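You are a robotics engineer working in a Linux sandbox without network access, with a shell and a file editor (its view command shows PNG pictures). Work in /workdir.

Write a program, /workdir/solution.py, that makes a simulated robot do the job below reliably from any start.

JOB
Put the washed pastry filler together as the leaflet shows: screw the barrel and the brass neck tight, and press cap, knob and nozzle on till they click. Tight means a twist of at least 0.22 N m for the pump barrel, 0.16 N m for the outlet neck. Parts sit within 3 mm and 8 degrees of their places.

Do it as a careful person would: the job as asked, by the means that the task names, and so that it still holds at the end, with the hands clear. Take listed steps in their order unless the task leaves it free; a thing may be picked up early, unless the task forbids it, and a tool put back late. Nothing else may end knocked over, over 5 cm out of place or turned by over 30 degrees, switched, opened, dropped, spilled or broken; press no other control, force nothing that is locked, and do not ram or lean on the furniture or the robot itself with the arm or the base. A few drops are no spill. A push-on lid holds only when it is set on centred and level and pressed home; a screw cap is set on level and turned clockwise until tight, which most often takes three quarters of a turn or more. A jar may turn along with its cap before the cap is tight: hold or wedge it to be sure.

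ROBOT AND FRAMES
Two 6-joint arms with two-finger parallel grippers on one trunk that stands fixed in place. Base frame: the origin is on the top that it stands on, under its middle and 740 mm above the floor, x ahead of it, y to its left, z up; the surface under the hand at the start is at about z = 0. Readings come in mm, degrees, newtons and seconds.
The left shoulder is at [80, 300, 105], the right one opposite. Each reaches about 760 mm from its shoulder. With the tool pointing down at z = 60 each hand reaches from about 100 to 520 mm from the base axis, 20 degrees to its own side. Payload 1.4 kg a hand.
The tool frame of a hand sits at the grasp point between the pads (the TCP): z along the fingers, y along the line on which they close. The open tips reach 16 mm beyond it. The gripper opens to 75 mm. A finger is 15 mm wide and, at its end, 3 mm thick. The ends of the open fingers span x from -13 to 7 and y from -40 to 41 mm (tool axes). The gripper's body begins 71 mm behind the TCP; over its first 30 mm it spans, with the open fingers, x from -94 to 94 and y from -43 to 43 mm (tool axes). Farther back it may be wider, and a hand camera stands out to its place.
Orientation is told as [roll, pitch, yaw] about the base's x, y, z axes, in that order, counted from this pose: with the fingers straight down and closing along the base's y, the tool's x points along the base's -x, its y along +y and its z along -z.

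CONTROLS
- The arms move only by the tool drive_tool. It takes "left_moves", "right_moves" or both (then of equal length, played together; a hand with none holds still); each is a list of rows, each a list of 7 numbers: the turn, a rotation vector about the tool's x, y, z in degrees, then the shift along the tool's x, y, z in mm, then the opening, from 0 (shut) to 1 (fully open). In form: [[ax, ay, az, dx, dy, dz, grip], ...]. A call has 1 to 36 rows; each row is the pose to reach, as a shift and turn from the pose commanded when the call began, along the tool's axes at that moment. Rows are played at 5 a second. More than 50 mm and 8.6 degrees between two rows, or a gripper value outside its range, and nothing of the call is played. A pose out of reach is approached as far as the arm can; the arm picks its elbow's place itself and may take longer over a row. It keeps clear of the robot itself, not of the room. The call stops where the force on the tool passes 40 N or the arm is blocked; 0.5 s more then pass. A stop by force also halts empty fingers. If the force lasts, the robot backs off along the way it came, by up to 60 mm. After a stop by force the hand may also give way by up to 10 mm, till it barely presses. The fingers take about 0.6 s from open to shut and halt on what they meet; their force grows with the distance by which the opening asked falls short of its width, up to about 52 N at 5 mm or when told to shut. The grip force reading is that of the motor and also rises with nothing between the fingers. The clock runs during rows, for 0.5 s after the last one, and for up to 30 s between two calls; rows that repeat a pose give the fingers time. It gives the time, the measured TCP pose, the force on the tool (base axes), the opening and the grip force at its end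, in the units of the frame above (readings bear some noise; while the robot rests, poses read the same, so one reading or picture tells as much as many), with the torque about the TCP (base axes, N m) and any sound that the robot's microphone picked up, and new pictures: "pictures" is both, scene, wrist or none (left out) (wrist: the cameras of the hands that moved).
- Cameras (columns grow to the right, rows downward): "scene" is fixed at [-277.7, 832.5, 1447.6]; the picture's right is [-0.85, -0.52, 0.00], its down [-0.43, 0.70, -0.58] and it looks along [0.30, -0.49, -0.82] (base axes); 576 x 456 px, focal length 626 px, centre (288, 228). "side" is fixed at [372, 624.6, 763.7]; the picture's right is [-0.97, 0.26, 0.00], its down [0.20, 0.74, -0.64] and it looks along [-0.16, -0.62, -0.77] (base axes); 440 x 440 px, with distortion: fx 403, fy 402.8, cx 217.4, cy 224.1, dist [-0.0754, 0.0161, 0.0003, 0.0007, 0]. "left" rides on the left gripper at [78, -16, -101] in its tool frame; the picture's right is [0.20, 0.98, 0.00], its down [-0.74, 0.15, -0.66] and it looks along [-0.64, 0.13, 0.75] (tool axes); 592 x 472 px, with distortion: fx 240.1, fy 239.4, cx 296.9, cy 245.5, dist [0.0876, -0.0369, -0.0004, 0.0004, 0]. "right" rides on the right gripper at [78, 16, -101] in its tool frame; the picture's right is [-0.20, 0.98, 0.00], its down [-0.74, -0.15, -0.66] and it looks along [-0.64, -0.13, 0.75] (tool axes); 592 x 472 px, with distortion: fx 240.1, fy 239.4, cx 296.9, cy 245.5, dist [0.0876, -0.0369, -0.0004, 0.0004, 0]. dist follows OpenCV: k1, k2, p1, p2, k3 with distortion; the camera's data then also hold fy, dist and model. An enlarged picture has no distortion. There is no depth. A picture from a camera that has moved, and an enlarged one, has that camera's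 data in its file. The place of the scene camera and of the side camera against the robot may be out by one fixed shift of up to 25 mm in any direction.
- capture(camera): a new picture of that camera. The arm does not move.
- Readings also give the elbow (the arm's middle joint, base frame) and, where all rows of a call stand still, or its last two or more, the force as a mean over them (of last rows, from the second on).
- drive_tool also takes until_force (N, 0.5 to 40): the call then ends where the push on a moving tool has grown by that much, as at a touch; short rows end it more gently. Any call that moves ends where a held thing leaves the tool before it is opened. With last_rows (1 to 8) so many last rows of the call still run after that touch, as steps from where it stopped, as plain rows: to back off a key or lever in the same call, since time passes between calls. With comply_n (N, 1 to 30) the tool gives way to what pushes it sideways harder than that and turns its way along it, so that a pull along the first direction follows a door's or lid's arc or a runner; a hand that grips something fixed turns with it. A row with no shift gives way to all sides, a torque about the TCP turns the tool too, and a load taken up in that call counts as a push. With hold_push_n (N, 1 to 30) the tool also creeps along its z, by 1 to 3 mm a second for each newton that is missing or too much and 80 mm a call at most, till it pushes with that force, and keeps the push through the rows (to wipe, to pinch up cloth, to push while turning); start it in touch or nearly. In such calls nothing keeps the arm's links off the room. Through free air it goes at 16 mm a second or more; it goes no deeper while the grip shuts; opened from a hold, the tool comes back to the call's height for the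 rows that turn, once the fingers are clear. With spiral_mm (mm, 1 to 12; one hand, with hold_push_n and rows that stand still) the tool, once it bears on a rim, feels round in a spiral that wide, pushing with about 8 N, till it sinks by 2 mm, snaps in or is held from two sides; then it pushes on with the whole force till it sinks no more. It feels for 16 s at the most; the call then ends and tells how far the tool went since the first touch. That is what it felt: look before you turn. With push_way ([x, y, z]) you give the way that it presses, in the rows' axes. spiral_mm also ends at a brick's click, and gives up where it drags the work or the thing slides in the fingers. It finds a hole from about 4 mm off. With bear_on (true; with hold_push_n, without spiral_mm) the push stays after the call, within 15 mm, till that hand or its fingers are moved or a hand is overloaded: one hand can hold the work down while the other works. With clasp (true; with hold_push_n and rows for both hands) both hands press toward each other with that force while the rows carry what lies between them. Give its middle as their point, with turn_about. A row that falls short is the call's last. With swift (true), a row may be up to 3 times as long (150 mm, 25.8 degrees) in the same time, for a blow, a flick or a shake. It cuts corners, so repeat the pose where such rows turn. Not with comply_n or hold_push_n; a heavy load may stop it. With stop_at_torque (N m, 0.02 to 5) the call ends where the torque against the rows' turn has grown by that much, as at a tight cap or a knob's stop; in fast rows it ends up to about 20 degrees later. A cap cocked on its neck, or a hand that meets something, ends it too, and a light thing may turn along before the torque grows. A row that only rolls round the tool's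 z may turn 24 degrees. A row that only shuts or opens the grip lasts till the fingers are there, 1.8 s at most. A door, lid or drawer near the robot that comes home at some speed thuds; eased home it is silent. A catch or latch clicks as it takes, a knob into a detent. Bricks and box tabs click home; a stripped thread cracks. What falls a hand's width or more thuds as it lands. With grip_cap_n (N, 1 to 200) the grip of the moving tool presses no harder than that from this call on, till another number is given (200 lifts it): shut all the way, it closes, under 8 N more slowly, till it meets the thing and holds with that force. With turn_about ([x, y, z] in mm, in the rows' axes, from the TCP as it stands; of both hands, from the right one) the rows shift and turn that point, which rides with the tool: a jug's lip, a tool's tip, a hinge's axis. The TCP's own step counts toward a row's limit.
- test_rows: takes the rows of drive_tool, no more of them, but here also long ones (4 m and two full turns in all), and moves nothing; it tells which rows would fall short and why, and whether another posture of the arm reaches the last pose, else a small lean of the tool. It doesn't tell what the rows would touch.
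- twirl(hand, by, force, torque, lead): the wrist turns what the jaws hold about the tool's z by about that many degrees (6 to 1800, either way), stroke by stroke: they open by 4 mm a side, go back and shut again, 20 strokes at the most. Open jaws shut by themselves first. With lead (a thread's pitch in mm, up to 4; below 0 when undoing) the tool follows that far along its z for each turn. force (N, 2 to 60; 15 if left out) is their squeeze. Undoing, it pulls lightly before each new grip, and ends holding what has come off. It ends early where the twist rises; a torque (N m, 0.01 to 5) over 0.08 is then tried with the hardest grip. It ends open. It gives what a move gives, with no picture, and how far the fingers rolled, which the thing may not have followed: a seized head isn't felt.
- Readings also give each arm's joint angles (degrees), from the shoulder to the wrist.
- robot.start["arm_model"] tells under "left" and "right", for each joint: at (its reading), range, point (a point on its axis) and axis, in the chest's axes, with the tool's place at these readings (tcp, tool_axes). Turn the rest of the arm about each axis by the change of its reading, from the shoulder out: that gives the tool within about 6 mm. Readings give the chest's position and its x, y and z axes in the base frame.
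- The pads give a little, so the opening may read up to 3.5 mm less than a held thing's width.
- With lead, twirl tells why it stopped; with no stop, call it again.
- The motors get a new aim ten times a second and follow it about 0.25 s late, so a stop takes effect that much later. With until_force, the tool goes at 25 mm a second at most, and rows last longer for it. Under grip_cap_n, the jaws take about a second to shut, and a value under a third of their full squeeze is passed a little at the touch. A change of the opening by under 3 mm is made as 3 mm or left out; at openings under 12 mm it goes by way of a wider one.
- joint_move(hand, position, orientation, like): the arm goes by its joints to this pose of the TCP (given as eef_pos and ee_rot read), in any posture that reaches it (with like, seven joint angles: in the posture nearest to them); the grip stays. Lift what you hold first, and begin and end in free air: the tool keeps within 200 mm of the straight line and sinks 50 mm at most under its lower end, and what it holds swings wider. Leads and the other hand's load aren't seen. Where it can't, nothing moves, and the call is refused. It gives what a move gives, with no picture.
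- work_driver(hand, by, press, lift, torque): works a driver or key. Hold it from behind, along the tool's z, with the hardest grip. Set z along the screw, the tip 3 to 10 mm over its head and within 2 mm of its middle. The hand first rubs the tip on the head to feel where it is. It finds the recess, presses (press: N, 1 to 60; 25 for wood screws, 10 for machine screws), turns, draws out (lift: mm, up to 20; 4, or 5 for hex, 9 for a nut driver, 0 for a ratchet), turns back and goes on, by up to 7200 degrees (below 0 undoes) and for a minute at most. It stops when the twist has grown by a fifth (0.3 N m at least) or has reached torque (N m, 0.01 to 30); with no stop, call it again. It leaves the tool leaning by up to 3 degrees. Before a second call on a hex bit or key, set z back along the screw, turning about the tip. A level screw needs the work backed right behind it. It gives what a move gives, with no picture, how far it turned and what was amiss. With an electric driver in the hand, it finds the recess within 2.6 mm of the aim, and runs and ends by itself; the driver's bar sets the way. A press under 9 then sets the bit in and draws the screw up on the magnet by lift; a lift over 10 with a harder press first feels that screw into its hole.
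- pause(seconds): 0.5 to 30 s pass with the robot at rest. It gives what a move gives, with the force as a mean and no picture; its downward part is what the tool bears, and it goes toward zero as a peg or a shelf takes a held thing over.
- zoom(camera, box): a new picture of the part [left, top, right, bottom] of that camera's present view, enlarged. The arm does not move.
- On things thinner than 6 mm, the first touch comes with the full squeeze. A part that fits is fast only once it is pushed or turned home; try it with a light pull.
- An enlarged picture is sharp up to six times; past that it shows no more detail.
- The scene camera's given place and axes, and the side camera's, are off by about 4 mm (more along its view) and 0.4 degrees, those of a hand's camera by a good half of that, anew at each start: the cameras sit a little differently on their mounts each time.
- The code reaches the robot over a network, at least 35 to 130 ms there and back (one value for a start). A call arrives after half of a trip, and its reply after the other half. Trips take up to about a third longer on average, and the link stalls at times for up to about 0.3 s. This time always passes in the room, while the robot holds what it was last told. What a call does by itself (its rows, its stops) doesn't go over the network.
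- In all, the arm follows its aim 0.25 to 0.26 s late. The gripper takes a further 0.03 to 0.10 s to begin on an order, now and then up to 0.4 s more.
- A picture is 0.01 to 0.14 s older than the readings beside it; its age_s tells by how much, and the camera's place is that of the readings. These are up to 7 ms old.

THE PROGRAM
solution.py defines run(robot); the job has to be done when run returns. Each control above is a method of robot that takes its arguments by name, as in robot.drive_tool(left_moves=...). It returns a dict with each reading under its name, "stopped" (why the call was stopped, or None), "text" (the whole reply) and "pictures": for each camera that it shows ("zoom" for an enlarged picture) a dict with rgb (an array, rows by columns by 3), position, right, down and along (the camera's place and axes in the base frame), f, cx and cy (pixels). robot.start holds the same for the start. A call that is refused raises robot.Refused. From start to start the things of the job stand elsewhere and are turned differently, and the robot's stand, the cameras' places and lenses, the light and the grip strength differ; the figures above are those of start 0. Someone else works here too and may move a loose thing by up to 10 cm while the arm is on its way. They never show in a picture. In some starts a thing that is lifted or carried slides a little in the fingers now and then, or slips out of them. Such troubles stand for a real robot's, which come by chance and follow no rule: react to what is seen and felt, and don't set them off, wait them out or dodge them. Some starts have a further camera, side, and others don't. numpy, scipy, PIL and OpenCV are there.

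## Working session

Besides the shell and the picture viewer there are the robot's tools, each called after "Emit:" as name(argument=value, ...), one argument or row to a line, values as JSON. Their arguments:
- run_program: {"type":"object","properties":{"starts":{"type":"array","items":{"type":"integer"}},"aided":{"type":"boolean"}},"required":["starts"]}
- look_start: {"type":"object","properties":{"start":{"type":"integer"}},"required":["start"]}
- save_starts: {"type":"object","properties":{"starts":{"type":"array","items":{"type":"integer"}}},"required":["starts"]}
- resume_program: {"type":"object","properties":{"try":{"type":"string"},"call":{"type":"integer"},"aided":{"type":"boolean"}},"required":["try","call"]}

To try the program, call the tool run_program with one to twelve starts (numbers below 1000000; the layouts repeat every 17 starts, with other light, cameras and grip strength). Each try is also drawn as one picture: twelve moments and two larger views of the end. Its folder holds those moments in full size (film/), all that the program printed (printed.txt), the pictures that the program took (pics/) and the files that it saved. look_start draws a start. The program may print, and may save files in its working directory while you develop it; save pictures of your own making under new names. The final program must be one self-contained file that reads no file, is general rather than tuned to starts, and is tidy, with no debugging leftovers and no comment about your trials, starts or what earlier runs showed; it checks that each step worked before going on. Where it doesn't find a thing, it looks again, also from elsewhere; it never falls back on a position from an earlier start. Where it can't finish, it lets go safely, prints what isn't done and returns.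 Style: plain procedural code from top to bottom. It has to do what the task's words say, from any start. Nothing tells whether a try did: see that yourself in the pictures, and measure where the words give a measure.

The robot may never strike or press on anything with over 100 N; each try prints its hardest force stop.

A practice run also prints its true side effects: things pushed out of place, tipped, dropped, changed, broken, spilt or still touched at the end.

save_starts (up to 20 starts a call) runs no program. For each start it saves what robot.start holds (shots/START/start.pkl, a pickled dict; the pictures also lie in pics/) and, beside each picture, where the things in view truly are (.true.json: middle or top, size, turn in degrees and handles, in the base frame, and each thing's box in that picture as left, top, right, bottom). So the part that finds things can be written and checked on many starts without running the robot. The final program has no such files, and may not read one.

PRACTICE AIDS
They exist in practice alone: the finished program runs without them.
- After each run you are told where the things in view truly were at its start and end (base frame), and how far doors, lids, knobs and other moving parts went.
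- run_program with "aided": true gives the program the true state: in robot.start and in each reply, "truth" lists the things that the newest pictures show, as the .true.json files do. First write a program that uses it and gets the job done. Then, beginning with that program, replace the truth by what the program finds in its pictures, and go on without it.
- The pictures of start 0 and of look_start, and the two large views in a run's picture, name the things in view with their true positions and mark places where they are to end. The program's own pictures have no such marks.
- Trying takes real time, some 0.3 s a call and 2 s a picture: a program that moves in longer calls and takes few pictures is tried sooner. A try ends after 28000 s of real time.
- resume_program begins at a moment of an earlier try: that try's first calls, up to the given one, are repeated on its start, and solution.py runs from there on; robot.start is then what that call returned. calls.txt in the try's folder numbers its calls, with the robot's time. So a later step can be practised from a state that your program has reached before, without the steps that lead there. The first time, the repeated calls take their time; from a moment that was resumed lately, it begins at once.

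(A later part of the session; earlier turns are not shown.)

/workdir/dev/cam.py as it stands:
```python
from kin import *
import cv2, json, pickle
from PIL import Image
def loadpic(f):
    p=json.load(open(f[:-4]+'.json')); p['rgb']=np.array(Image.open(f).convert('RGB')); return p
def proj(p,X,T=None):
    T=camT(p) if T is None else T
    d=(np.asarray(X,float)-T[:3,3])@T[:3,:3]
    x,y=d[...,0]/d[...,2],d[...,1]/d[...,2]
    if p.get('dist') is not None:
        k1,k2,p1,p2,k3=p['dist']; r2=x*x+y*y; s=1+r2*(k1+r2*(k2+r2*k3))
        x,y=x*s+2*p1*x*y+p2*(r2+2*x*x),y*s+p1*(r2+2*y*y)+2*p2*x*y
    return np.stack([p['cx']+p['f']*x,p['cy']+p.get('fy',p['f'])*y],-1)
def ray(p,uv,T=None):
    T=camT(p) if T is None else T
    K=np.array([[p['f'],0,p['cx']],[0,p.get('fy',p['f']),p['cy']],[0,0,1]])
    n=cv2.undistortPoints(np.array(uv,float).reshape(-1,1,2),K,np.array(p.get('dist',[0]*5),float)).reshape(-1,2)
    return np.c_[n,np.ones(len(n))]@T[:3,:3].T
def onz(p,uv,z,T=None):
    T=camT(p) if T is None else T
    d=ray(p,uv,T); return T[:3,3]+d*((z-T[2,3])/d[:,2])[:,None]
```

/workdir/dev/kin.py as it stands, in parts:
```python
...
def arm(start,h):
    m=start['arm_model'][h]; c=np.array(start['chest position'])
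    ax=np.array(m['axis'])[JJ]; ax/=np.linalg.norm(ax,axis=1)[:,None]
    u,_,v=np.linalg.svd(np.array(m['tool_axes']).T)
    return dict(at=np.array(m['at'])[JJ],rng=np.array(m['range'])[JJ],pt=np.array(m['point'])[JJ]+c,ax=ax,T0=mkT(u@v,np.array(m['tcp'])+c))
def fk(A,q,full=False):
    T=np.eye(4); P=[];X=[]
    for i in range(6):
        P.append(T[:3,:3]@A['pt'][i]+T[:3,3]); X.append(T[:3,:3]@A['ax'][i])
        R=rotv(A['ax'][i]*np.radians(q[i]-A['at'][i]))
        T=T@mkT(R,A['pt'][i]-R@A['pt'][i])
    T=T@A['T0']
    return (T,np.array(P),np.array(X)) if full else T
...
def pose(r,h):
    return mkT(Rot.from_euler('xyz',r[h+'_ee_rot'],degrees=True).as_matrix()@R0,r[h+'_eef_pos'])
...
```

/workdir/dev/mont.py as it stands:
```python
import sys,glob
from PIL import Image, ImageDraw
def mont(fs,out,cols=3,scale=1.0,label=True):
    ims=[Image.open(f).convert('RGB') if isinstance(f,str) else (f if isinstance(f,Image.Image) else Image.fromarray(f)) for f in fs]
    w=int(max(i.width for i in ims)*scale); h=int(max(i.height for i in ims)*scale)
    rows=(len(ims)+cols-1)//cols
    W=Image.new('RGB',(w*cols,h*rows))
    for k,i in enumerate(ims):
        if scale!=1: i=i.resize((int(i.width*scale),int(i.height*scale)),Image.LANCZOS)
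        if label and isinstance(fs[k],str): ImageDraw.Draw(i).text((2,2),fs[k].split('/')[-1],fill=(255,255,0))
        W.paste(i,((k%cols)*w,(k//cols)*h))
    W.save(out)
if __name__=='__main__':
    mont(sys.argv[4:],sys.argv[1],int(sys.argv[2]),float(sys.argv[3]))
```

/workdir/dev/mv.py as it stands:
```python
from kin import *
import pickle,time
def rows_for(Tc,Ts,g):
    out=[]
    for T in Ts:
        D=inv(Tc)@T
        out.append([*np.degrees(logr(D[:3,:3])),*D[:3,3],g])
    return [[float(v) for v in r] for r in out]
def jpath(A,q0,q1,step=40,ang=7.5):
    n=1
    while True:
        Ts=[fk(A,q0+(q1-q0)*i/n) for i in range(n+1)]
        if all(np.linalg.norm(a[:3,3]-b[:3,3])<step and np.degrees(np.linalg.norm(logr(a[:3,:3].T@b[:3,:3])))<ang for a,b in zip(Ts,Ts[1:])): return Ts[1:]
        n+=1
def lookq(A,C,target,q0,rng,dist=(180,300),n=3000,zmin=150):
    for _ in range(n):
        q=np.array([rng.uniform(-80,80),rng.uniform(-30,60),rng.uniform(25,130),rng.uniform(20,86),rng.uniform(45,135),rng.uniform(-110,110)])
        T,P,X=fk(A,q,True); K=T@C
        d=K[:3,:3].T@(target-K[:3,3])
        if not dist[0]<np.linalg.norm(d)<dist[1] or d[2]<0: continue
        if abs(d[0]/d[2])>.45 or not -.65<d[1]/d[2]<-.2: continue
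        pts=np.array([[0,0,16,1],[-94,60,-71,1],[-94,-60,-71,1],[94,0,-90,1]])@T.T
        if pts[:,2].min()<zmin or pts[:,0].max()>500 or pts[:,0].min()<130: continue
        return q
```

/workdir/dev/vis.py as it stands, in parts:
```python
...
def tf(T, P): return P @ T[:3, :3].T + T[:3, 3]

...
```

```bash
cd /workdir
cat > solution.py <<'EOF'
import sys; sys.path.insert(0,'/workdir/dev')
from mv import *
from cam import proj
def run(robot):
    r=robot.start; rng=np.random.default_rng(1); out=[]
    h='left'; A=arm(r,h); qc=A['at'].copy(); Tc=fk(A,qc); sc=r['pictures']['scene']
    def go(q1,g=1,**k):
        nonlocal qc,Tc,r
        Ts=jpath(A,qc,q1)
        while Ts:
            part,Ts=Ts[:30],Ts[30:]
            r=robot.drive_tool(**{h+'_moves':rows_for(Tc,part+[part[-1]]*4,g)},**(k if not Ts else {}))
            Tc=part[-1]
        qc=q1
    for ax in ([0,1,0],[1,0,0],[-1,0,0],[0,-1,0],[0,0,1]):
        best=(-2,)
        for _ in range(25000):
            q=np.array([rng.uniform(-70,10),rng.uniform(-30,40),rng.uniform(30,120),rng.uniform(-60,86),rng.uniform(10,170),rng.uniform(-110,110)])
            T=fk(A,q); d=sc['position']-T[:3,3]; d/=np.linalg.norm(d); c=T[:3,:3]@ax@d
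            if c>best[0] and 190<T[2,3]<450 and 150<T[0,3]<450 and 300<T[1,3]<600 and (np.abs(proj(sc,T[:3,3]-70*T[:3,2])-[288,228])<[200,150]).all(): best=(c,q)
        go(best[1]); print(ax,best)
        for g in (1,0):
            go(best[1],g,pictures='wrist'); T=pose(r,h); c=T[:3,3]-60*T[:3,2]; u,v=proj(sc,c); s=150*sc['f']/np.linalg.norm(c-sc['position'])
            z=robot.zoom(camera='scene',box=[int(u-s),int(v-s*.8),int(u+s),int(v+s*.8)])
            out.append((ax,g,T,z['pictures']['zoom'],r['pictures'][h],r['left_finger_gap']))
    pickle.dump(out,open('log.pkl','wb'))
EOF
```

```text
(no output)
```

Emit:
run_program(
  starts=[3],
)

```text
start 3: the program crashed; ended at 8 s after 3 calls; force stops 0; side effects: none; picture: runs/007_start3/film.png
truly, at the start (base frame, mm): valve ball middle [265.0, 204.0, 27.0], turned -91.0 degrees; valve ball middle [266.0, 254.0, 27.0], turned -91.0 degrees; valve cage middle [313.0, 277.0, 35.0], turned 78.0 degrees; hopper middle [412.0, 204.0, 56.0], turned -117.0 degrees; hopper cover middle [411.0, 354.0, 27.0], turned 151.0 degrees; gasket middle [325.0, 213.0, 23.0], turned -91.0 degrees; piston middle [457.0, -182.0, 70.0], turned 178.0 degrees; drip collar middle [250.0, -373.0, 15.0], turned -76.0 degrees; pump barrel middle [387.0, -151.0, 32.0], turned 109.0 degrees; barrel cap middle [213.0, -281.0, 17.0], turned 16.0 degrees; plunger knob middle [411.0, -329.0, 25.0], turned -33.0 degrees; outlet neck middle [213.0, -123.0, 16.0], turned -20.0 degrees; nozzle middle [440.0, -235.0, 23.0], turned -104.0 degrees; hopper board middle [351.0, 273.0, 12.0], turned -91.0 degrees; pump board middle [340.0, -255.0, 11.0], turned -90.0 degrees; pastry filler base middle [345.0, 15.0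, 25.0], turned -90.0 degrees
truly, at the end (base frame, mm): valve ball middle [265.0, 204.0, 27.0], turned -91.0 degrees; valve ball middle [266.0, 254.0, 27.0], turned -91.0 degrees; valve cage middle [313.0, 277.0, 35.0], turned 78.0 degrees; hopper middle [412.0, 204.0, 56.0], turned -117.0 degrees; hopper cover middle [411.0, 354.0, 27.0], turned 151.0 degrees; gasket middle [325.0, 213.0, 23.0], turned -91.0 degrees; piston middle [457.0, -182.0, 70.0], turned 178.0 degrees; drip collar middle [250.0, -373.0, 15.0], turned -76.0 degrees; pump barrel middle [387.0, -151.0, 32.0], turned 109.0 degrees; barrel cap middle [213.0, -281.0, 17.0], turned 16.0 degrees; plunger knob middle [411.0, -329.0, 25.0], turned -33.0 degrees; outlet neck middle [213.0, -123.0, 16.0], turned -20.0 degrees; nozzle middle [440.0, -235.0, 23.0], turned -104.0 degrees; pump board middle [340.0, -255.0, 11.0], turned -90.0 degrees; pastry filler base middle [345.0, 15.0, 25.0], turned -90.0 degrees; filler leaflet middle [601.0, 23.0, 133.0], turned -89.0 degrees
[0, 1, 0] (np.float64(0.9955106900469697), array([-17.68907215, -20.17909109,  84.29263568,  75.99390488,
       150.7605229 ,  -8.62731445]))
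Traceback (most recent call last):
  File "solution.py", line 24, in run
    z=robot.zoom(camera='scene',box=[int(u-s),int(v-s*.8),int(u+s),int(v+s*.8)])
Refused: -102 is not a number from 0 to 576
```

```bash
cd /workdir; cat > /tmp/gr.py <<'EOF'
import sys; sys.path.insert(0,'/workdir/dev')
from geo import *
from mont import mont
out=pickle.load(open('runs/007_start3/log.pkl','rb')); ims=[]
for ax,g,T,p,w,gap in out:
    if (g==0 and ax not in ([1,0,0],[0,1,0])) or ax==[0,-1,0]: continue
    a,b=np.meshgrid(np.arange(-140,140,.5),np.arange(-200,50,.5))
    P=np.stack([a,0*a,b] if ax[1] else [0*a,a,b] if ax[0] else [a,b+75,0*a-70],-1)
    uv=proj(p,tf(T,P)).astype(np.float32); im=cv2.remap(p['rgb'],uv[...,0],uv[...,1],cv2.INTER_CUBIC); im=(255*(im/255)**.6).astype(np.uint8)
    for k in range(-120,121,20): im[::5,(k+140)*2]=(255,0,0); cv2.putText(im,str(k),((k+140)*2-10,10),0,.35,(0,0,255))
    for k in range(-180,41,20): im[(k+200)*2,::5]=(255,0,0); cv2.putText(im,str(k+(75 if ax[2] else 0)),(0,(k+200)*2),0,.35,(0,0,255))
    ims.append(im); print(ax,g,gap)
mont(ims,'/tmp/a.png',3)
EOF
python3 /tmp/gr.py
```

```text
Traceback (most recent call last):
  File "/tmp/gr.py", line 4, in <module>
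    out=pickle.load(open('runs/007_start3/log.pkl','rb')); ims=[]
                    ~~~~^^^^^^^^^^^^^^^^^^^^^^^^^^^^^^^^
FileNotFoundError: [Errno 2] No such file or directory: 'runs/007_start3/log.pkl'
```

View /tmp/a.png

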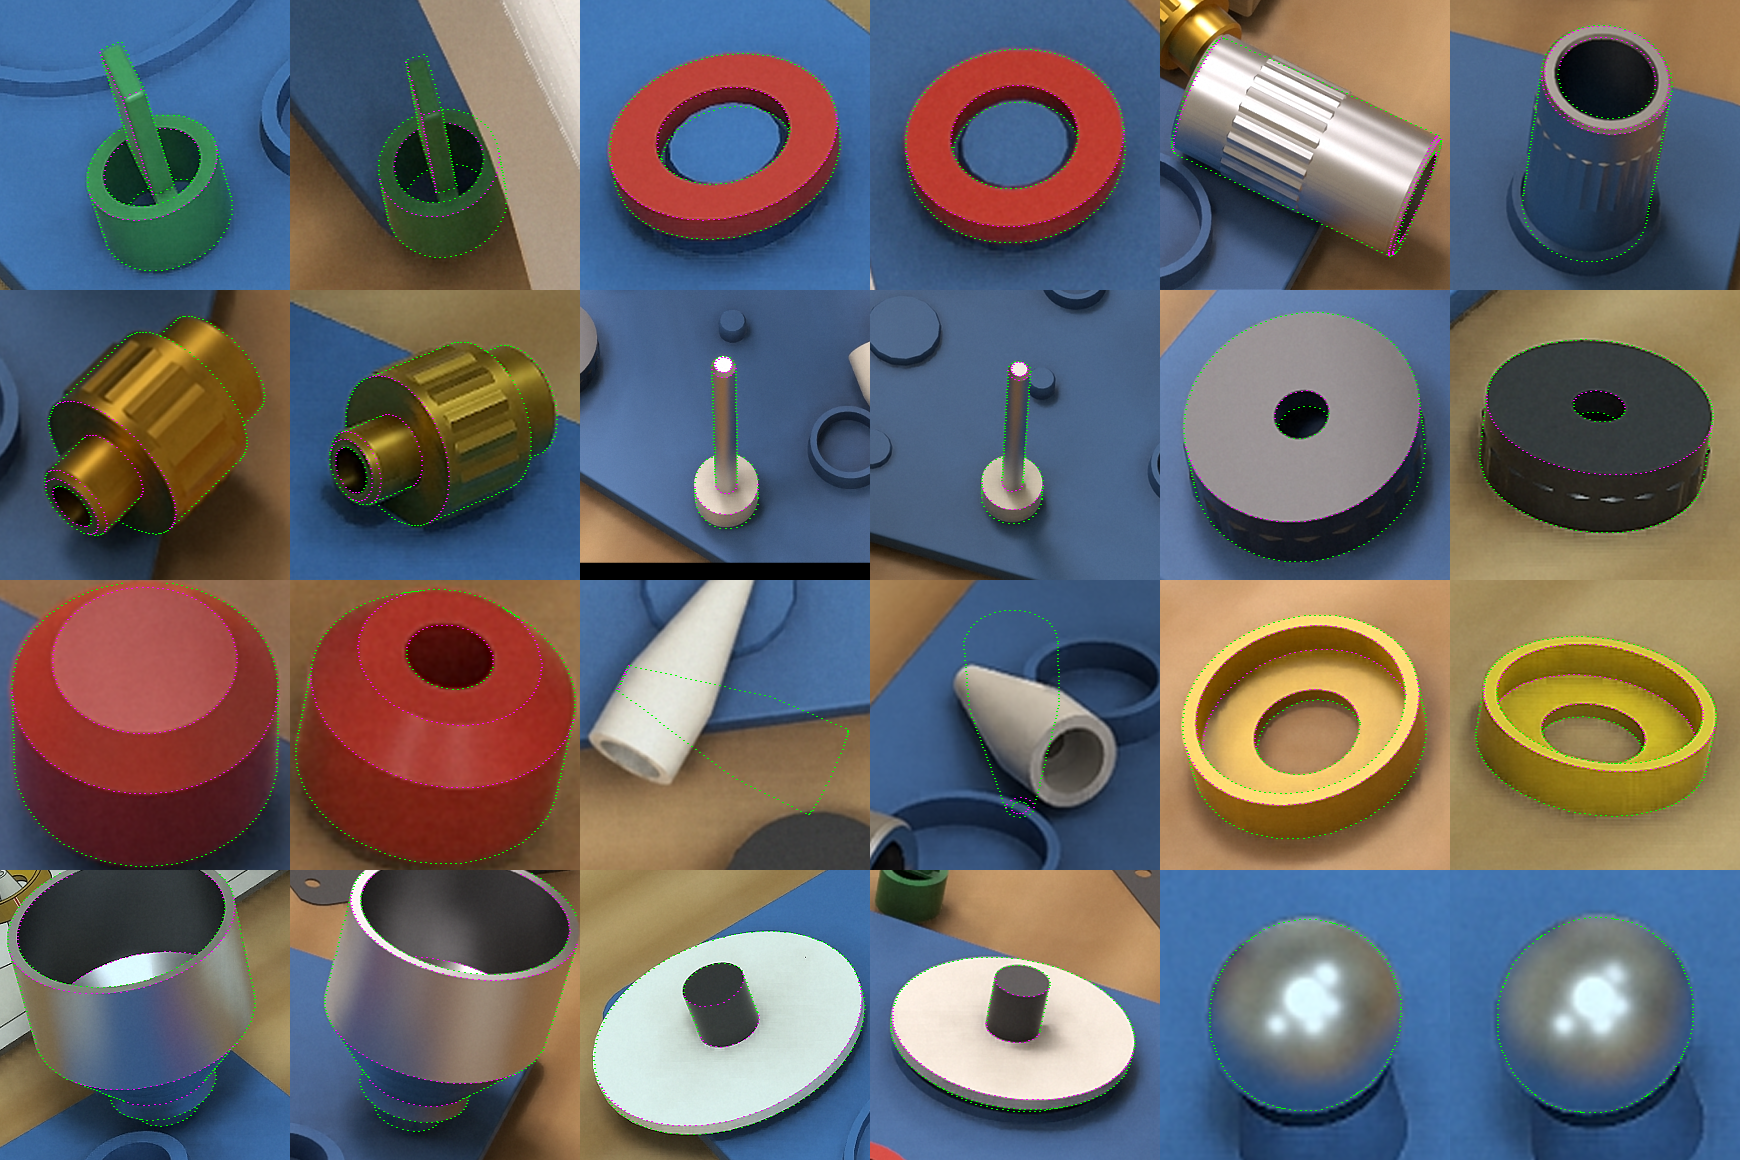

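```bash
cd /workdir; ls; ls dev runs; wc -l dev/*.py; cat solution.py
```

```text
dev
pics
runs
shots
solution.py
start0
dev:
__pycache__
ba.py
cam.py
geo.py
kin.py
models.py
mont.py
mv.py
vis.py

runs:
002_start1
003_start1
004_start0
005_start0
005_start11
005_start3
006_start12
006_start13
006_start6
007_start3
   58 dev/ba.py
   21 dev/cam.py
   38 dev/geo.py
   42 dev/kin.py
   24 dev/models.py
   14 dev/mont.py
   24 dev/mv.py
  149 dev/vis.py
  370 total
import sys; sys.path.insert(0,'/workdir/dev')
from mv import *
from cam import proj
def run(robot):
    r=robot.start; rng=np.random.default_rng(1); out=[]
    h='left'; A=arm(r,h); qc=A['at'].copy(); Tc=fk(A,qc); sc=r['pictures']['scene']
    def go(q1,g=1,**k):
        nonlocal qc,Tc,r
        Ts=jpath(A,qc,q1)
        while Ts:
            part,Ts=Ts[:30],Ts[30:]
            r=robot.drive_tool(**{h+'_moves':rows_for(Tc,part+[part[-1]]*4,g)},**(k if not Ts else {}))
            Tc=part[-1]
        qc=q1
    for ax in ([0,1,0],[1,0,0],[-1,0,0],[0,-1,0],[0,0,1]):
        best=(-2,)
        for _ in range(25000):
            q=np.array([rng.uniform(-70,10),rng.uniform(-30,40),rng.uniform(30,120),rng.uniform(-60,86),rng.uniform(10,170),rng.uniform(-110,110)])
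            T=fk(A,q); d=sc['position']-T[:3,3]; d/=np.linalg.norm(d); c=T[:3,:3]@ax@d
            if c>best[0] and 190<T[2,3]<450 and 150<T[0,3]<450 and 300<T[1,3]<600 and (np.abs(proj(sc,T[:3,3]-70*T[:3,2])-[288,228])<[200,150]).all(): best=(c,q)
        go(best[1]); print(ax,best)
        for g in (1,0):
            go(best[1],g,pictures='wrist'); T=pose(r,h); c=T[:3,3]-60*T[:3,2]; u,v=proj(sc,c); s=150*sc['f']/np.linalg.norm(c-sc['position'])
            z=robot.zoom(camera='scene',box=[int(u-s),int(v-s*.8),int(u+s),int(v+s*.8)])
            out.append((ax,g,T,z['pictures']['zoom'],r['pictures'][h],r['left_finger_gap']))
    pickle.dump(out,open('log.pkl','wb'))
```

```bash
cd /workdir; cat dev/kin.py dev/mv.py dev/cam.py dev/models.py
```

```text
import numpy as np
from scipy.spatial.transform import Rotation as Rot
R0=np.diag([-1.,1,-1])
JJ=[0,1,3,4,5,6]
def rotv(v):
    v=np.asarray(v,float); a=np.sqrt(v@v)
    if a<1e-12: return np.eye(3)
    x,y,z=v/a; K=np.array([[0,-z,y],[z,0,-x],[-y,x,0]])
    return np.eye(3)+np.sin(a)*K+(1-np.cos(a))*K@K
def logr(R): return Rot.from_matrix(R).as_rotvec()
def mkT(R,p):
    T=np.eye(4); T[:3,:3]=R; T[:3,3]=p; return T
def inv(T): return mkT(T[:3,:3].T,-T[:3,:3].T@T[:3,3])
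def arm(start,h):
    m=start['arm_model'][h]; c=np.array(start['chest position'])
    ax=np.array(m['axis'])[JJ]; ax/=np.linalg.norm(ax,axis=1)[:,None]
    u,_,v=np.linalg.svd(np.array(m['tool_axes']).T)
    return dict(at=np.array(m['at'])[JJ],rng=np.array(m['range'])[JJ],pt=np.array(m['point'])[JJ]+c,ax=ax,T0=mkT(u@v,np.array(m['tcp'])+c))
def fk(A,q,full=False):
    T=np.eye(4); P=[];X=[]
    for i in range(6):
        P.append(T[:3,:3]@A['pt'][i]+T[:3,3]); X.append(T[:3,:3]@A['ax'][i])
        R=rotv(A['ax'][i]*np.radians(q[i]-A['at'][i]))
        T=T@mkT(R,A['pt'][i]-R@A['pt'][i])
    T=T@A['T0']
    return (T,np.array(P),np.array(X)) if full else T
def ik(A,T,q0,n=40):
    q=np.array(q0,float)
    for _ in range(n):
        F,P,X=fk(A,q,True)
        e=np.r_[T[:3,3]-F[:3,3],200*logr(T[:3,:3]@F[:3,:3].T)]
        if e@e<1e-4: break
        J=np.r_[np.cross(X,F[:3,3]-P).T,200*X.T]
        d=np.degrees(np.linalg.solve(J.T@J+25*np.eye(6),J.T@e))
        d*=min(1,25/np.abs(d).max())
        q=np.clip(q+d,A['rng'][:,0]+1,A['rng'][:,1]-1)
    return q,np.sqrt(e@e)
def pose(r,h):
    return mkT(Rot.from_euler('xyz',r[h+'_ee_rot'],degrees=True).as_matrix()@R0,r[h+'_eef_pos'])
def joints(r,h): return np.array(r[h+'_joint angles'])[JJ]
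CAM={'left':([78,-16,-101],[.2,.98,0],[-.74,.15,-.66],[-.64,.13,.75]),'right':([78,16,-101],[-.2,.98,0],[-.74,-.15,-.66],[-.64,-.13,.75])}
def camT(p): return mkT(np.c_[p['right'],p['down'],p['along']],p['position'])
from kin import *
import pickle,time
def rows_for(Tc,Ts,g):
    out=[]
    for T in Ts:
        D=inv(Tc)@T
        out.append([*np.degrees(logr(D[:3,:3])),*D[:3,3],g])
    return [[float(v) for v in r] for r in out]
def jpath(A,q0,q1,step=40,ang=7.5):
    n=1
    while True:
        Ts=[fk(A,q0+(q1-q0)*i/n) for i in range(n+1)]
        if all(np.linalg.norm(a[:3,3]-b[:3,3])<step and np.degrees(np.linalg.norm(logr(a[:3,:3].T@b[:3,:3])))<ang for a,b in zip(Ts,Ts[1:])): return Ts[1:]
        n+=1
def lookq(A,C,target,q0,rng,dist=(180,300),n=3000,zmin=150):
    for _ in range(n):
        q=np.array([rng.uniform(-80,80),rng.uniform(-30,60),rng.uniform(25,130),rng.uniform(20,86),rng.uniform(45,135),rng.uniform(-110,110)])
        T,P,X=fk(A,q,True); K=T@C
        d=K[:3,:3].T@(target-K[:3,3])
        if not dist[0]<np.linalg.norm(d)<dist[1] or d[2]<0: continue
        if abs(d[0]/d[2])>.45 or not -.65<d[1]/d[2]<-.2: continue
        pts=np.array([[0,0,16,1],[-94,60,-71,1],[-94,-60,-71,1],[94,0,-90,1]])@T.T
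        if pts[:,2].min()<zmin or pts[:,0].max()>500 or pts[:,0].min()<130: continue
        return q
from kin import *
import cv2, json, pickle
from PIL import Image
def loadpic(f):
    p=json.load(open(f[:-4]+'.json')); p['rgb']=np.array(Image.open(f).convert('RGB')); return p
def proj(p,X,T=None):
    T=camT(p) if T is None else T
    d=(np.asarray(X,float)-T[:3,3])@T[:3,:3]
    x,y=d[...,0]/d[...,2],d[...,1]/d[...,2]
    if p.get('dist') is not None:
        k1,k2,p1,p2,k3=p['dist']; r2=x*x+y*y; s=1+r2*(k1+r2*(k2+r2*k3))
        x,y=x*s+2*p1*x*y+p2*(r2+2*x*x),y*s+p1*(r2+2*y*y)+2*p2*x*y
    return np.stack([p['cx']+p['f']*x,p['cy']+p.get('fy',p['f'])*y],-1)
def ray(p,uv,T=None):
    T=camT(p) if T is None else T
    K=np.array([[p['f'],0,p['cx']],[0,p.get('fy',p['f']),p['cy']],[0,0,1]])
    n=cv2.undistortPoints(np.array(uv,float).reshape(-1,1,2),K,np.array(p.get('dist',[0]*5),float)).reshape(-1,2)
    return np.c_[n,np.ones(len(n))]@T[:3,:3].T
def onz(p,uv,z,T=None):
    T=camT(p) if T is None else T
    d=ray(p,uv,T); return T[:3,3]+d*((z-T[2,3])/d[:,2])[:,None]
from vis import *
def ring(x,y,ri,ro,h): return ([(ri,12),(ro,12),(ro,h),(ri,h)],(x,y))
def peg(x,y,r,h): return ([(0,12),(r,12),(r,h),(0,h)],(x,y))
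def board(a,b): return slab(a,b,12,3,11)+slab(a-1,b-1,11,2,12)
L=lambda p,**k:shape(lathes=[(p,(0,0))],**k)
M={
'base':shape(solids=[box(-122,122,-60,60,2.8,13.2)+box(-121.2,121.2,-59.2,59.2,2,14),box(-110,110,-30,30,14,50)],rims=[(-78,0,50,12.5),(12,0,50,20.5),(84,0,50,12.5)]),
'hopper board':shape(solids=[board(100,125)],lathes=[ring(-35,-85,12.6,15.6,17),ring(-45,-15,35,38,15),ring(35,70,12.5,18.2,23),peg(20,-85,6,20),peg(70,-85,6,20),peg(60,-25,16,20)]),
'pump board':shape(solids=[board(105,120)],lathes=[ring(-50,70,20.8,24,19),ring(30,70,15,18.2,19),ring(-60,-10,12.6,15.8,19),peg(5,-10,7,21),peg(-65,-85,4,21),peg(-5,-85,18.5,16),peg(60,-80,10,15)]),
'cage':L([(9,0),(12,0),(12,16),(9,16)],solids=[box(-6.5,6.5,-2,2,16,46)]),
'gasket':L([(11.4,0),(19.5,0),(19.5,5),(11.4,5)]),
'barrel':L([(15,0),(19,0),(20,1),(20,74),(19,75),(15,75)]),
'neck':L([(4.7,0),(11.8,0),(11.8,11),(16,11),(16,33),(7.7,33),(7.7,44),(6.6,45),(4.7,45)]),
'piston':L([(0,0),(14.5,0),(14.5,14),(5,14),(5,113.5),(3.5,115),(0,115)]),
'cap':L([(20.3,0),(24.5,0),(24.5,16),(5.6,16),(5.6,10),(20.3,10)]),
'knob':L([(5.2,0),(11,0),(16,6),(16,20),(11,25),(0,25),(0,14),(5.2,14)]),
'nozzle':L([(8,0),(11.5,0),(11,20),(3.5,55),(2,55),(4,13),(8,13)]),
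'collar':L([(12,0),(27,0),(27,13),(24,13),(24,4),(12,4)]),
'hopper':L([(9,0),(11.8,0),(11.8,10),(19,10),(19,18),(38,44),(38,88),(34.7,88),(34.7,44),(9,18)]),
'cover':L([(0,0),(33.5,0),(33.5,6),(40,6),(40,10),(9,10),(9,29.5),(0,29.5)]),
'ball':L([(8*np.sin(a),8-8*np.cos(a)) for a in np.linspace(0,np.pi,13)]),
}
HGT=dict(cage=46,gasket=5,barrel=75,neck=45,piston=115,cap=16,knob=25,nozzle=55,collar=13,hopper=88,cover=30,ball=16)
def short(n): return n if 'board' in n else n.split()[-1]
```

```bash
cd /workdir; cat dev/vis.py dev/geo.py; cat /tmp/gr.py
```

```text
from cam import *
from scipy.spatial import ConvexHull

def shape(lathes=(), solids=(), rims=()):
    """lathes: (profile, (x, y)); solids: corner points of convex bodies; rims: (x, y, z, r)."""
    out = dict(lathes=[], solids=[], rims=list(rims))
    for prof, at in lathes:
        p = np.array(prof, float)
        d = np.roll(p, -1, 0) - p
        n = np.c_[d[:, 1], -d[:, 0]] / np.linalg.norm(d, axis=1)[:, None]
        out['lathes'].append(dict(p=p, d=d, n=n, at=np.array([*at, 0.0])))
    for pts in solids:
        pts = np.array(pts, float)
        hull = ConvexHull(pts)
        eq = hull.equations
        edges = []
        for i, tri in enumerate(hull.simplices):
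            for j in hull.neighbors[i]:
                if j > i and eq[i, :3] @ eq[j, :3] < 0.9995:
                    a, b = pts[np.intersect1d(tri, hull.simplices[j])]
                    edges.append([a, b, eq[i, :3], eq[j, :3]])
        keep = np.unique(eq.round(5), axis=0)
        out['solids'].append(dict(planes=keep, edges=np.array(edges), pts=pts))
    return out

def box(x0, x1, y0, y1, z0, z1):
    return [(x, y, z) for x in (x0, x1) for y in (y0, y1) for z in (z0, z1)]

def slab(a, b, r, z0, z1):
    t = np.radians([0, 22.5, 45, 67.5, 90])
    return [(sx * (a - r + r * np.cos(k)), sy * (b - r + r * np.sin(k)), z) for sx in (-1, 1) for sy in (-1, 1) for k in t for z in (z0, z1)]

def blocked(model, P, eye):
    D = eye - P
    far = np.linalg.norm(D, axis=1)[:, None]
    D = D / far
    hit = np.zeros(len(P), bool)
    with np.errstate(all='ignore'):
        for L in model['lathes']:
            Q = P - L['at']
            r0, z0, dr = L['p'][:, 0], L['p'][:, 1], L['d'][:, 0]
            dz = np.where(np.abs(L['d'][:, 1]) < 1e-3, 1e-3, L['d'][:, 1])
            A, B, C = [(u[:, :2] * v[:, :2]).sum(1)[:, None] for u, v in ((D, D), (Q, D), (Q, Q))]
            a, b = dz * r0 + dr * (Q[:, 2:] - z0), dr * D[:, 2:]
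            qa, qb, qc = dz * dz * A - b * b, dz * dz * B - a * b, dz * dz * C - a * a
            root = np.sqrt(qb * qb - qa * qc)
            for t in ((-qb + root) / qa, (-qb - root) / qa):
                r = np.sqrt(A * t * t + 2 * B * t + C) - r0
                z = Q[:, 2:] + t * D[:, 2:] - z0
                s = (r * dr + z * dz) / (dr * dr + dz * dz)
                hit |= ((t > 0.05) & (t < far) & (s >= 0) & (s <= 1) & (np.abs(r - s * dr) + np.abs(z - s * dz) < 0.05)).any(1)
        for S in model['solids']:
            num = -(P @ S['planes'][:, :3].T + S['planes'][:, 3])
            den = D @ S['planes'][:, :3].T
            t = num / den
            enter = np.maximum(np.where(den < 0, t, 0).max(1), 0.05)
            leave = np.where(den >= 0, t, np.inf).min(1)
            hit |= enter < np.minimum(leave, far[:, 0])
    return hit

def outline(model, eye, step):
    """Edge points, tangents, outward directions, contour flags that are seen from eye (model frame)."""
    out = []
    def ring(c, r):
        a = np.linspace(0, 2 * np.pi, max(16, int(2 * np.pi * r / step)), endpoint=False)
        e = np.c_[np.cos(a), np.sin(a), 0 * a]
        return c + r * e, np.c_[-e[:, 1], e[:, 0], 0 * a], e
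    def line(a, b, n, contour):
        k = max(1, int(round(np.linalg.norm(b - a) / step)))
        s = (np.arange(k)[:, None] + 0.5) / k
        out.append((a + s * (b - a), np.tile((b - a) / np.linalg.norm(b - a), (k, 1)), np.tile(n, (k, 1)), np.full(k, contour)))
    up = np.array([0, 0, 1.0])
    for L in model['lathes']:
        e = eye - L['at']
        for i, (r, z) in enumerate(L['p']):
            n0, n1 = L['n'][i - 1], L['n'][i]
            if r > 0.1:
                P, Tn, E = ring(L['at'] + z * up, r)
                N0, N1 = n0[0] * E + n0[1] * up, n1[0] * E + n1[1] * up
                f0, f1 = ((eye - P) * N0).sum(1) > 0, ((eye - P) * N1).sum(1) > 0
                ok = (f0 != f1) | (f0 & (n0 @ n1 < 0.85))
                out.append((P[ok], Tn[ok], (N0 + N1)[ok], (f0 != f1)[ok]))
            if n1[0] > 0.05 and r + L['d'][i, 0] / 2 > 0.1:
                c = (n1[0] * r - n1[1] * (e[2] - z)) / (n1[0] * np.hypot(*e[:2]) + 1e-9)
                for sign in (-1, 1) if abs(c) < 1 else ():
                    a = np.arctan2(e[1], e[0]) + sign * np.arccos(c)
                    E = np.array([np.cos(a), np.sin(a), 0])
                    start = L['at'] + r * E + z * up
                    line(start, start + L['d'][i, 0] * E + L['d'][i, 1] * up, n1[0] * E + n1[1] * up, True)
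    for S in model['solids']:
        for a, b, n0, n1 in S['edges']:
            f0, f1 = (eye - a) @ n0 > 0, (eye - a) @ n1 > 0
            if f0 != f1 or (f0 and n0 @ n1 < 0.85):
                line(a, b, n0 + n1, f0 != f1)
    for x, y, z, r in model['rims']:
        P, Tn, E = ring(np.array([x, y, z]), r)
        out.append((P, Tn, up - E, np.ones(len(P), bool)))
    P, Tn, N, contour = [np.concatenate(c) for c in zip(*out)]
    N = N / np.linalg.norm(N, axis=1)[:, None]
    ok = ~blocked(model, P + 0.2 * N, eye)
    return P[ok], Tn[ok], N[ok], contour[ok]

def tf(T, P): return P @ T[:3, :3].T + T[:3, 3]

def prep(p):
    if 'lab' not in p:
        p['lab'] = cv2.GaussianBlur(cv2.cvtColor(p['rgb'].astype(np.float32) / 255, cv2.COLOR_RGB2Lab), (0, 0), 0.7)
    return p['lab']

def search(p, uv, nrm, reach, off=0.5):
    """Offsets and strengths of the three strongest edges along each normal."""
    lab = prep(p)
    s = np.arange(-reach - 2, reach + 2.1, 1.0)
    tan = nrm[:, ::-1] * [-1, 1]
    prof = 0
    for k in (-1.5, 0, 1.5):
        g = (uv[:, None] + s[:, None] * nrm[:, None] + k * tan[:, None] - off).astype(np.float32)
        prof = prof + cv2.remap(lab, g[..., 0], g[..., 1], cv2.INTER_LINEAR, borderMode=cv2.BORDER_REPLICATE) / 3
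    g = np.linalg.norm(prof[:, 2:] - prof[:, :-2], axis=2)
    a, b, c = g[:, :-2], g[:, 1:-1], g[:, 2:]
    peak = np.where((b >= a) & (b > c), b, 0)
    pos = s[2:-2] + 0.5 * (a - c) / np.minimum(a - 2 * b + c, -1e-6)
    k = np.argsort(-peak, axis=1)[:, :3]
    return np.take_along_axis(pos, k, 1), np.take_along_axis(peak, k, 1)

def seen(p, C, model, T, others, px=5):
    eye = tf(inv(T), C[:3, 3])
    P, Tn, N, contour = outline(model, eye, px * np.linalg.norm(eye) / p['f'])
    X = tf(T, P); Xo = tf(T, P + .3 * N); Tn = Tn @ T[:3, :3].T
    d = (X - C[:3, 3]) @ C[:3, :3]
    uv = proj(p, X, C); H, W = p['rgb'].shape[:2]
    ok = (d[:, 2] > 20) & (np.hypot(d[:, 0], d[:, 1]) < 1.6 * d[:, 2]) & (uv[:, 0] > 3) & (uv[:, 0] < W - 3) & (uv[:, 1] > 3) & (uv[:, 1] < H - 3)
    if 'free' in p:
        k = np.clip(uv, 0, [W - 1, H - 1]).astype(int); ok &= p['free'][k[:, 1], k[:, 0]] > 0
    for m, To in others:
        if ok.any(): ok[ok] = ~blocked(m, tf(inv(To), Xo[ok]), tf(inv(To), C[:3, 3]))
    X, Tn, uv = X[ok], Tn[ok], uv[ok]
    t = proj(p, X + .1 * Tn, C) - uv
    t /= np.linalg.norm(t, axis=1)[:, None] + 1e-12
    return P[ok], X, uv, t[:, ::-1] * [-1, 1], contour[ok]

def draw(p, C, items, scale=1, px=3, col=(0,255,0)):
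    im = cv2.resize(p['rgb'], None, fx=scale, fy=scale, interpolation=cv2.INTER_CUBIC)
    for i, (m, T) in enumerate(items):
        P, X, uv, n, c = seen(p, C, m, T, items[:i] + items[i + 1:], px)
        for (u, v), k in zip(uv * scale, c):
            if 0 <= v < im.shape[0] and 0 <= u < im.shape[1]: im[int(v), int(u):int(u) + 2] = col if k else (255, 0, 255)
    return im
def placed(c, yaw): return mkT(rotv([0, 0, np.radians(yaw)]), [c[0], c[1], 0])
from vis import *
from scipy.optimize import least_squares
def twist(x,c):
    R=rotv(x[3:6]/100); return mkT(R,c-R@c+x[:3])
def fit_geo(make,g0,obs,sched,sig=None,prior=None,free=None):
    """obs: list of (pic, C, T, others); returns geometry and per-obs pose of the thing"""
    g=np.array(g0,float); Ts=[o[2].copy() for o in obs]; sig=np.full(len(g),3.) if sig is None else np.array(sig,float)
    from scipy.spatial import cKDTree
    for reach,s in sched:
        m=make(g); mg=[make(g+.02*np.eye(len(g))[k]) for k in range(len(g))]
        n=len(g)+6*len(obs); H=np.zeros((n,n)); b=np.zeros(n); st=[]
        for i,(p,C,_,others) in enumerate(obs):
            T=Ts[i]; P,X,uv,nr,ct=seen(p,C,m,T,others)
            if len(P)<10: continue
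            pos,stg=search(p,uv,nr,reach)
            k=(np.minimum(stg,25)*np.exp(-.5*(pos/(reach*.6))**2)).argmax(1); r=pos[np.arange(len(k)),k]; w=np.clip(stg[np.arange(len(k)),k]/12,0,1)**2/(1+(r/s)**2)**2/s**2
            J=np.zeros((len(P),n)); eye=tf(inv(T),C[:3,3])
            for k in range(len(g)):
                Q=outline(mg[k],eye,5*np.linalg.norm(eye)/p['f'])[0]; d,j=cKDTree(Q).query(P)
                J[:,k]=np.where(d<.1,((proj(p,tf(T,Q[j]),C)-uv)*nr).sum(1)/.02,0)
            for k in range(6):
                J[:,len(g)+6*i+k]=((proj(p,tf(twist(.02*np.eye(6)[k],T[:3,3]),X),C)-uv)*nr).sum(1)/.02
            H+=J.T@(w[:,None]*J); b+=J.T@(w*r); st.append(np.median(np.abs(r)))
            D=Ts[i]@inv(obs[i][2]); e=np.r_[Ts[i][:3,3]-obs[i][2][:3,3],100*logr(D[:3,:3])]
            ps=np.array(prior if prior is not None else [15,15,15,2,2,2.]); sl=slice(len(g)+6*i,len(g)+6*i+6)
            H[sl,sl]+=np.diag(30/ps**2); b[sl]-=30*e/ps**2
        H[:len(g),:len(g)]+=np.diag(30/sig**2); b[:len(g)]-=30*(g-g0)/sig**2
        x=np.linalg.solve(H+1e-3*np.eye(n),b); g+=x[:len(g)]
        for i in range(len(obs)): Ts[i]=twist(x[len(g)+6*i:len(g)+6*i+6],Ts[i][:3,3])@Ts[i]
    return g,Ts,st
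def coarse(p,C,m,T,others,rad=70):
    P,X,uv,nr,ct=seen(p,C,m,T,others); lab=cv2.GaussianBlur(prep(p),(0,0),1.5)
    gx=cv2.Sobel(lab,cv2.CV_32F,1,0)/8; gy=cv2.Sobel(lab,cv2.CV_32F,0,1)/8; H,W=lab.shape[:2]
    acc=np.zeros((2*rad+1,2*rad+1),np.float32); gx=np.pad(gx,((rad,rad),(rad,rad),(0,0))); gy=np.pad(gy,((rad,rad),(rad,rad),(0,0)))
    for (u,v),n in zip(uv.astype(int),nr):
        acc+=np.minimum(np.linalg.norm(gx[v:v+2*rad+1,u:u+2*rad+1]*n[0]+gy[v:v+2*rad+1,u:u+2*rad+1]*n[1],axis=2),2.5)
    j,i=np.unravel_index(acc.argmax(),acc.shape); z=(T[:3,3]-C[:3,3])@C[:3,2]
    return mkT(np.eye(3),C[:3,:3]@np.array([i-rad,j-rad,0])*z/p['f'])@T
import sys; sys.path.insert(0,'/workdir/dev')
from geo import *
from mont import mont
out=pickle.load(open('runs/007_start3/log.pkl','rb')); ims=[]
for ax,g,T,p,w,gap in out:
    if (g==0 and ax not in ([1,0,0],[0,1,0])) or ax==[0,-1,0]: continue
    a,b=np.meshgrid(np.arange(-140,140,.5),np.arange(-200,50,.5))
    P=np.stack([a,0*a,b] if ax[1] else [0*a,a,b] if ax[0] else [a,b+75,0*a-70],-1)
    uv=proj(p,tf(T,P)).astype(np.float32); im=cv2.remap(p['rgb'],uv[...,0],uv[...,1],cv2.INTER_CUBIC); im=(255*(im/255)**.6).astype(np.uint8)
    for k in range(-120,121,20): im[::5,(k+140)*2]=(255,0,0); cv2.putText(im,str(k),((k+140)*2-10,10),0,.35,(0,0,255))
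    for k in range(-180,41,20): im[(k+200)*2,::5]=(255,0,0); cv2.putText(im,str(k+(75 if ax[2] else 0)),(0,(k+200)*2),0,.35,(0,0,255))
    ims.append(im); print(ax,g,gap)
mont(ims,'/tmp/a.png',3)
```

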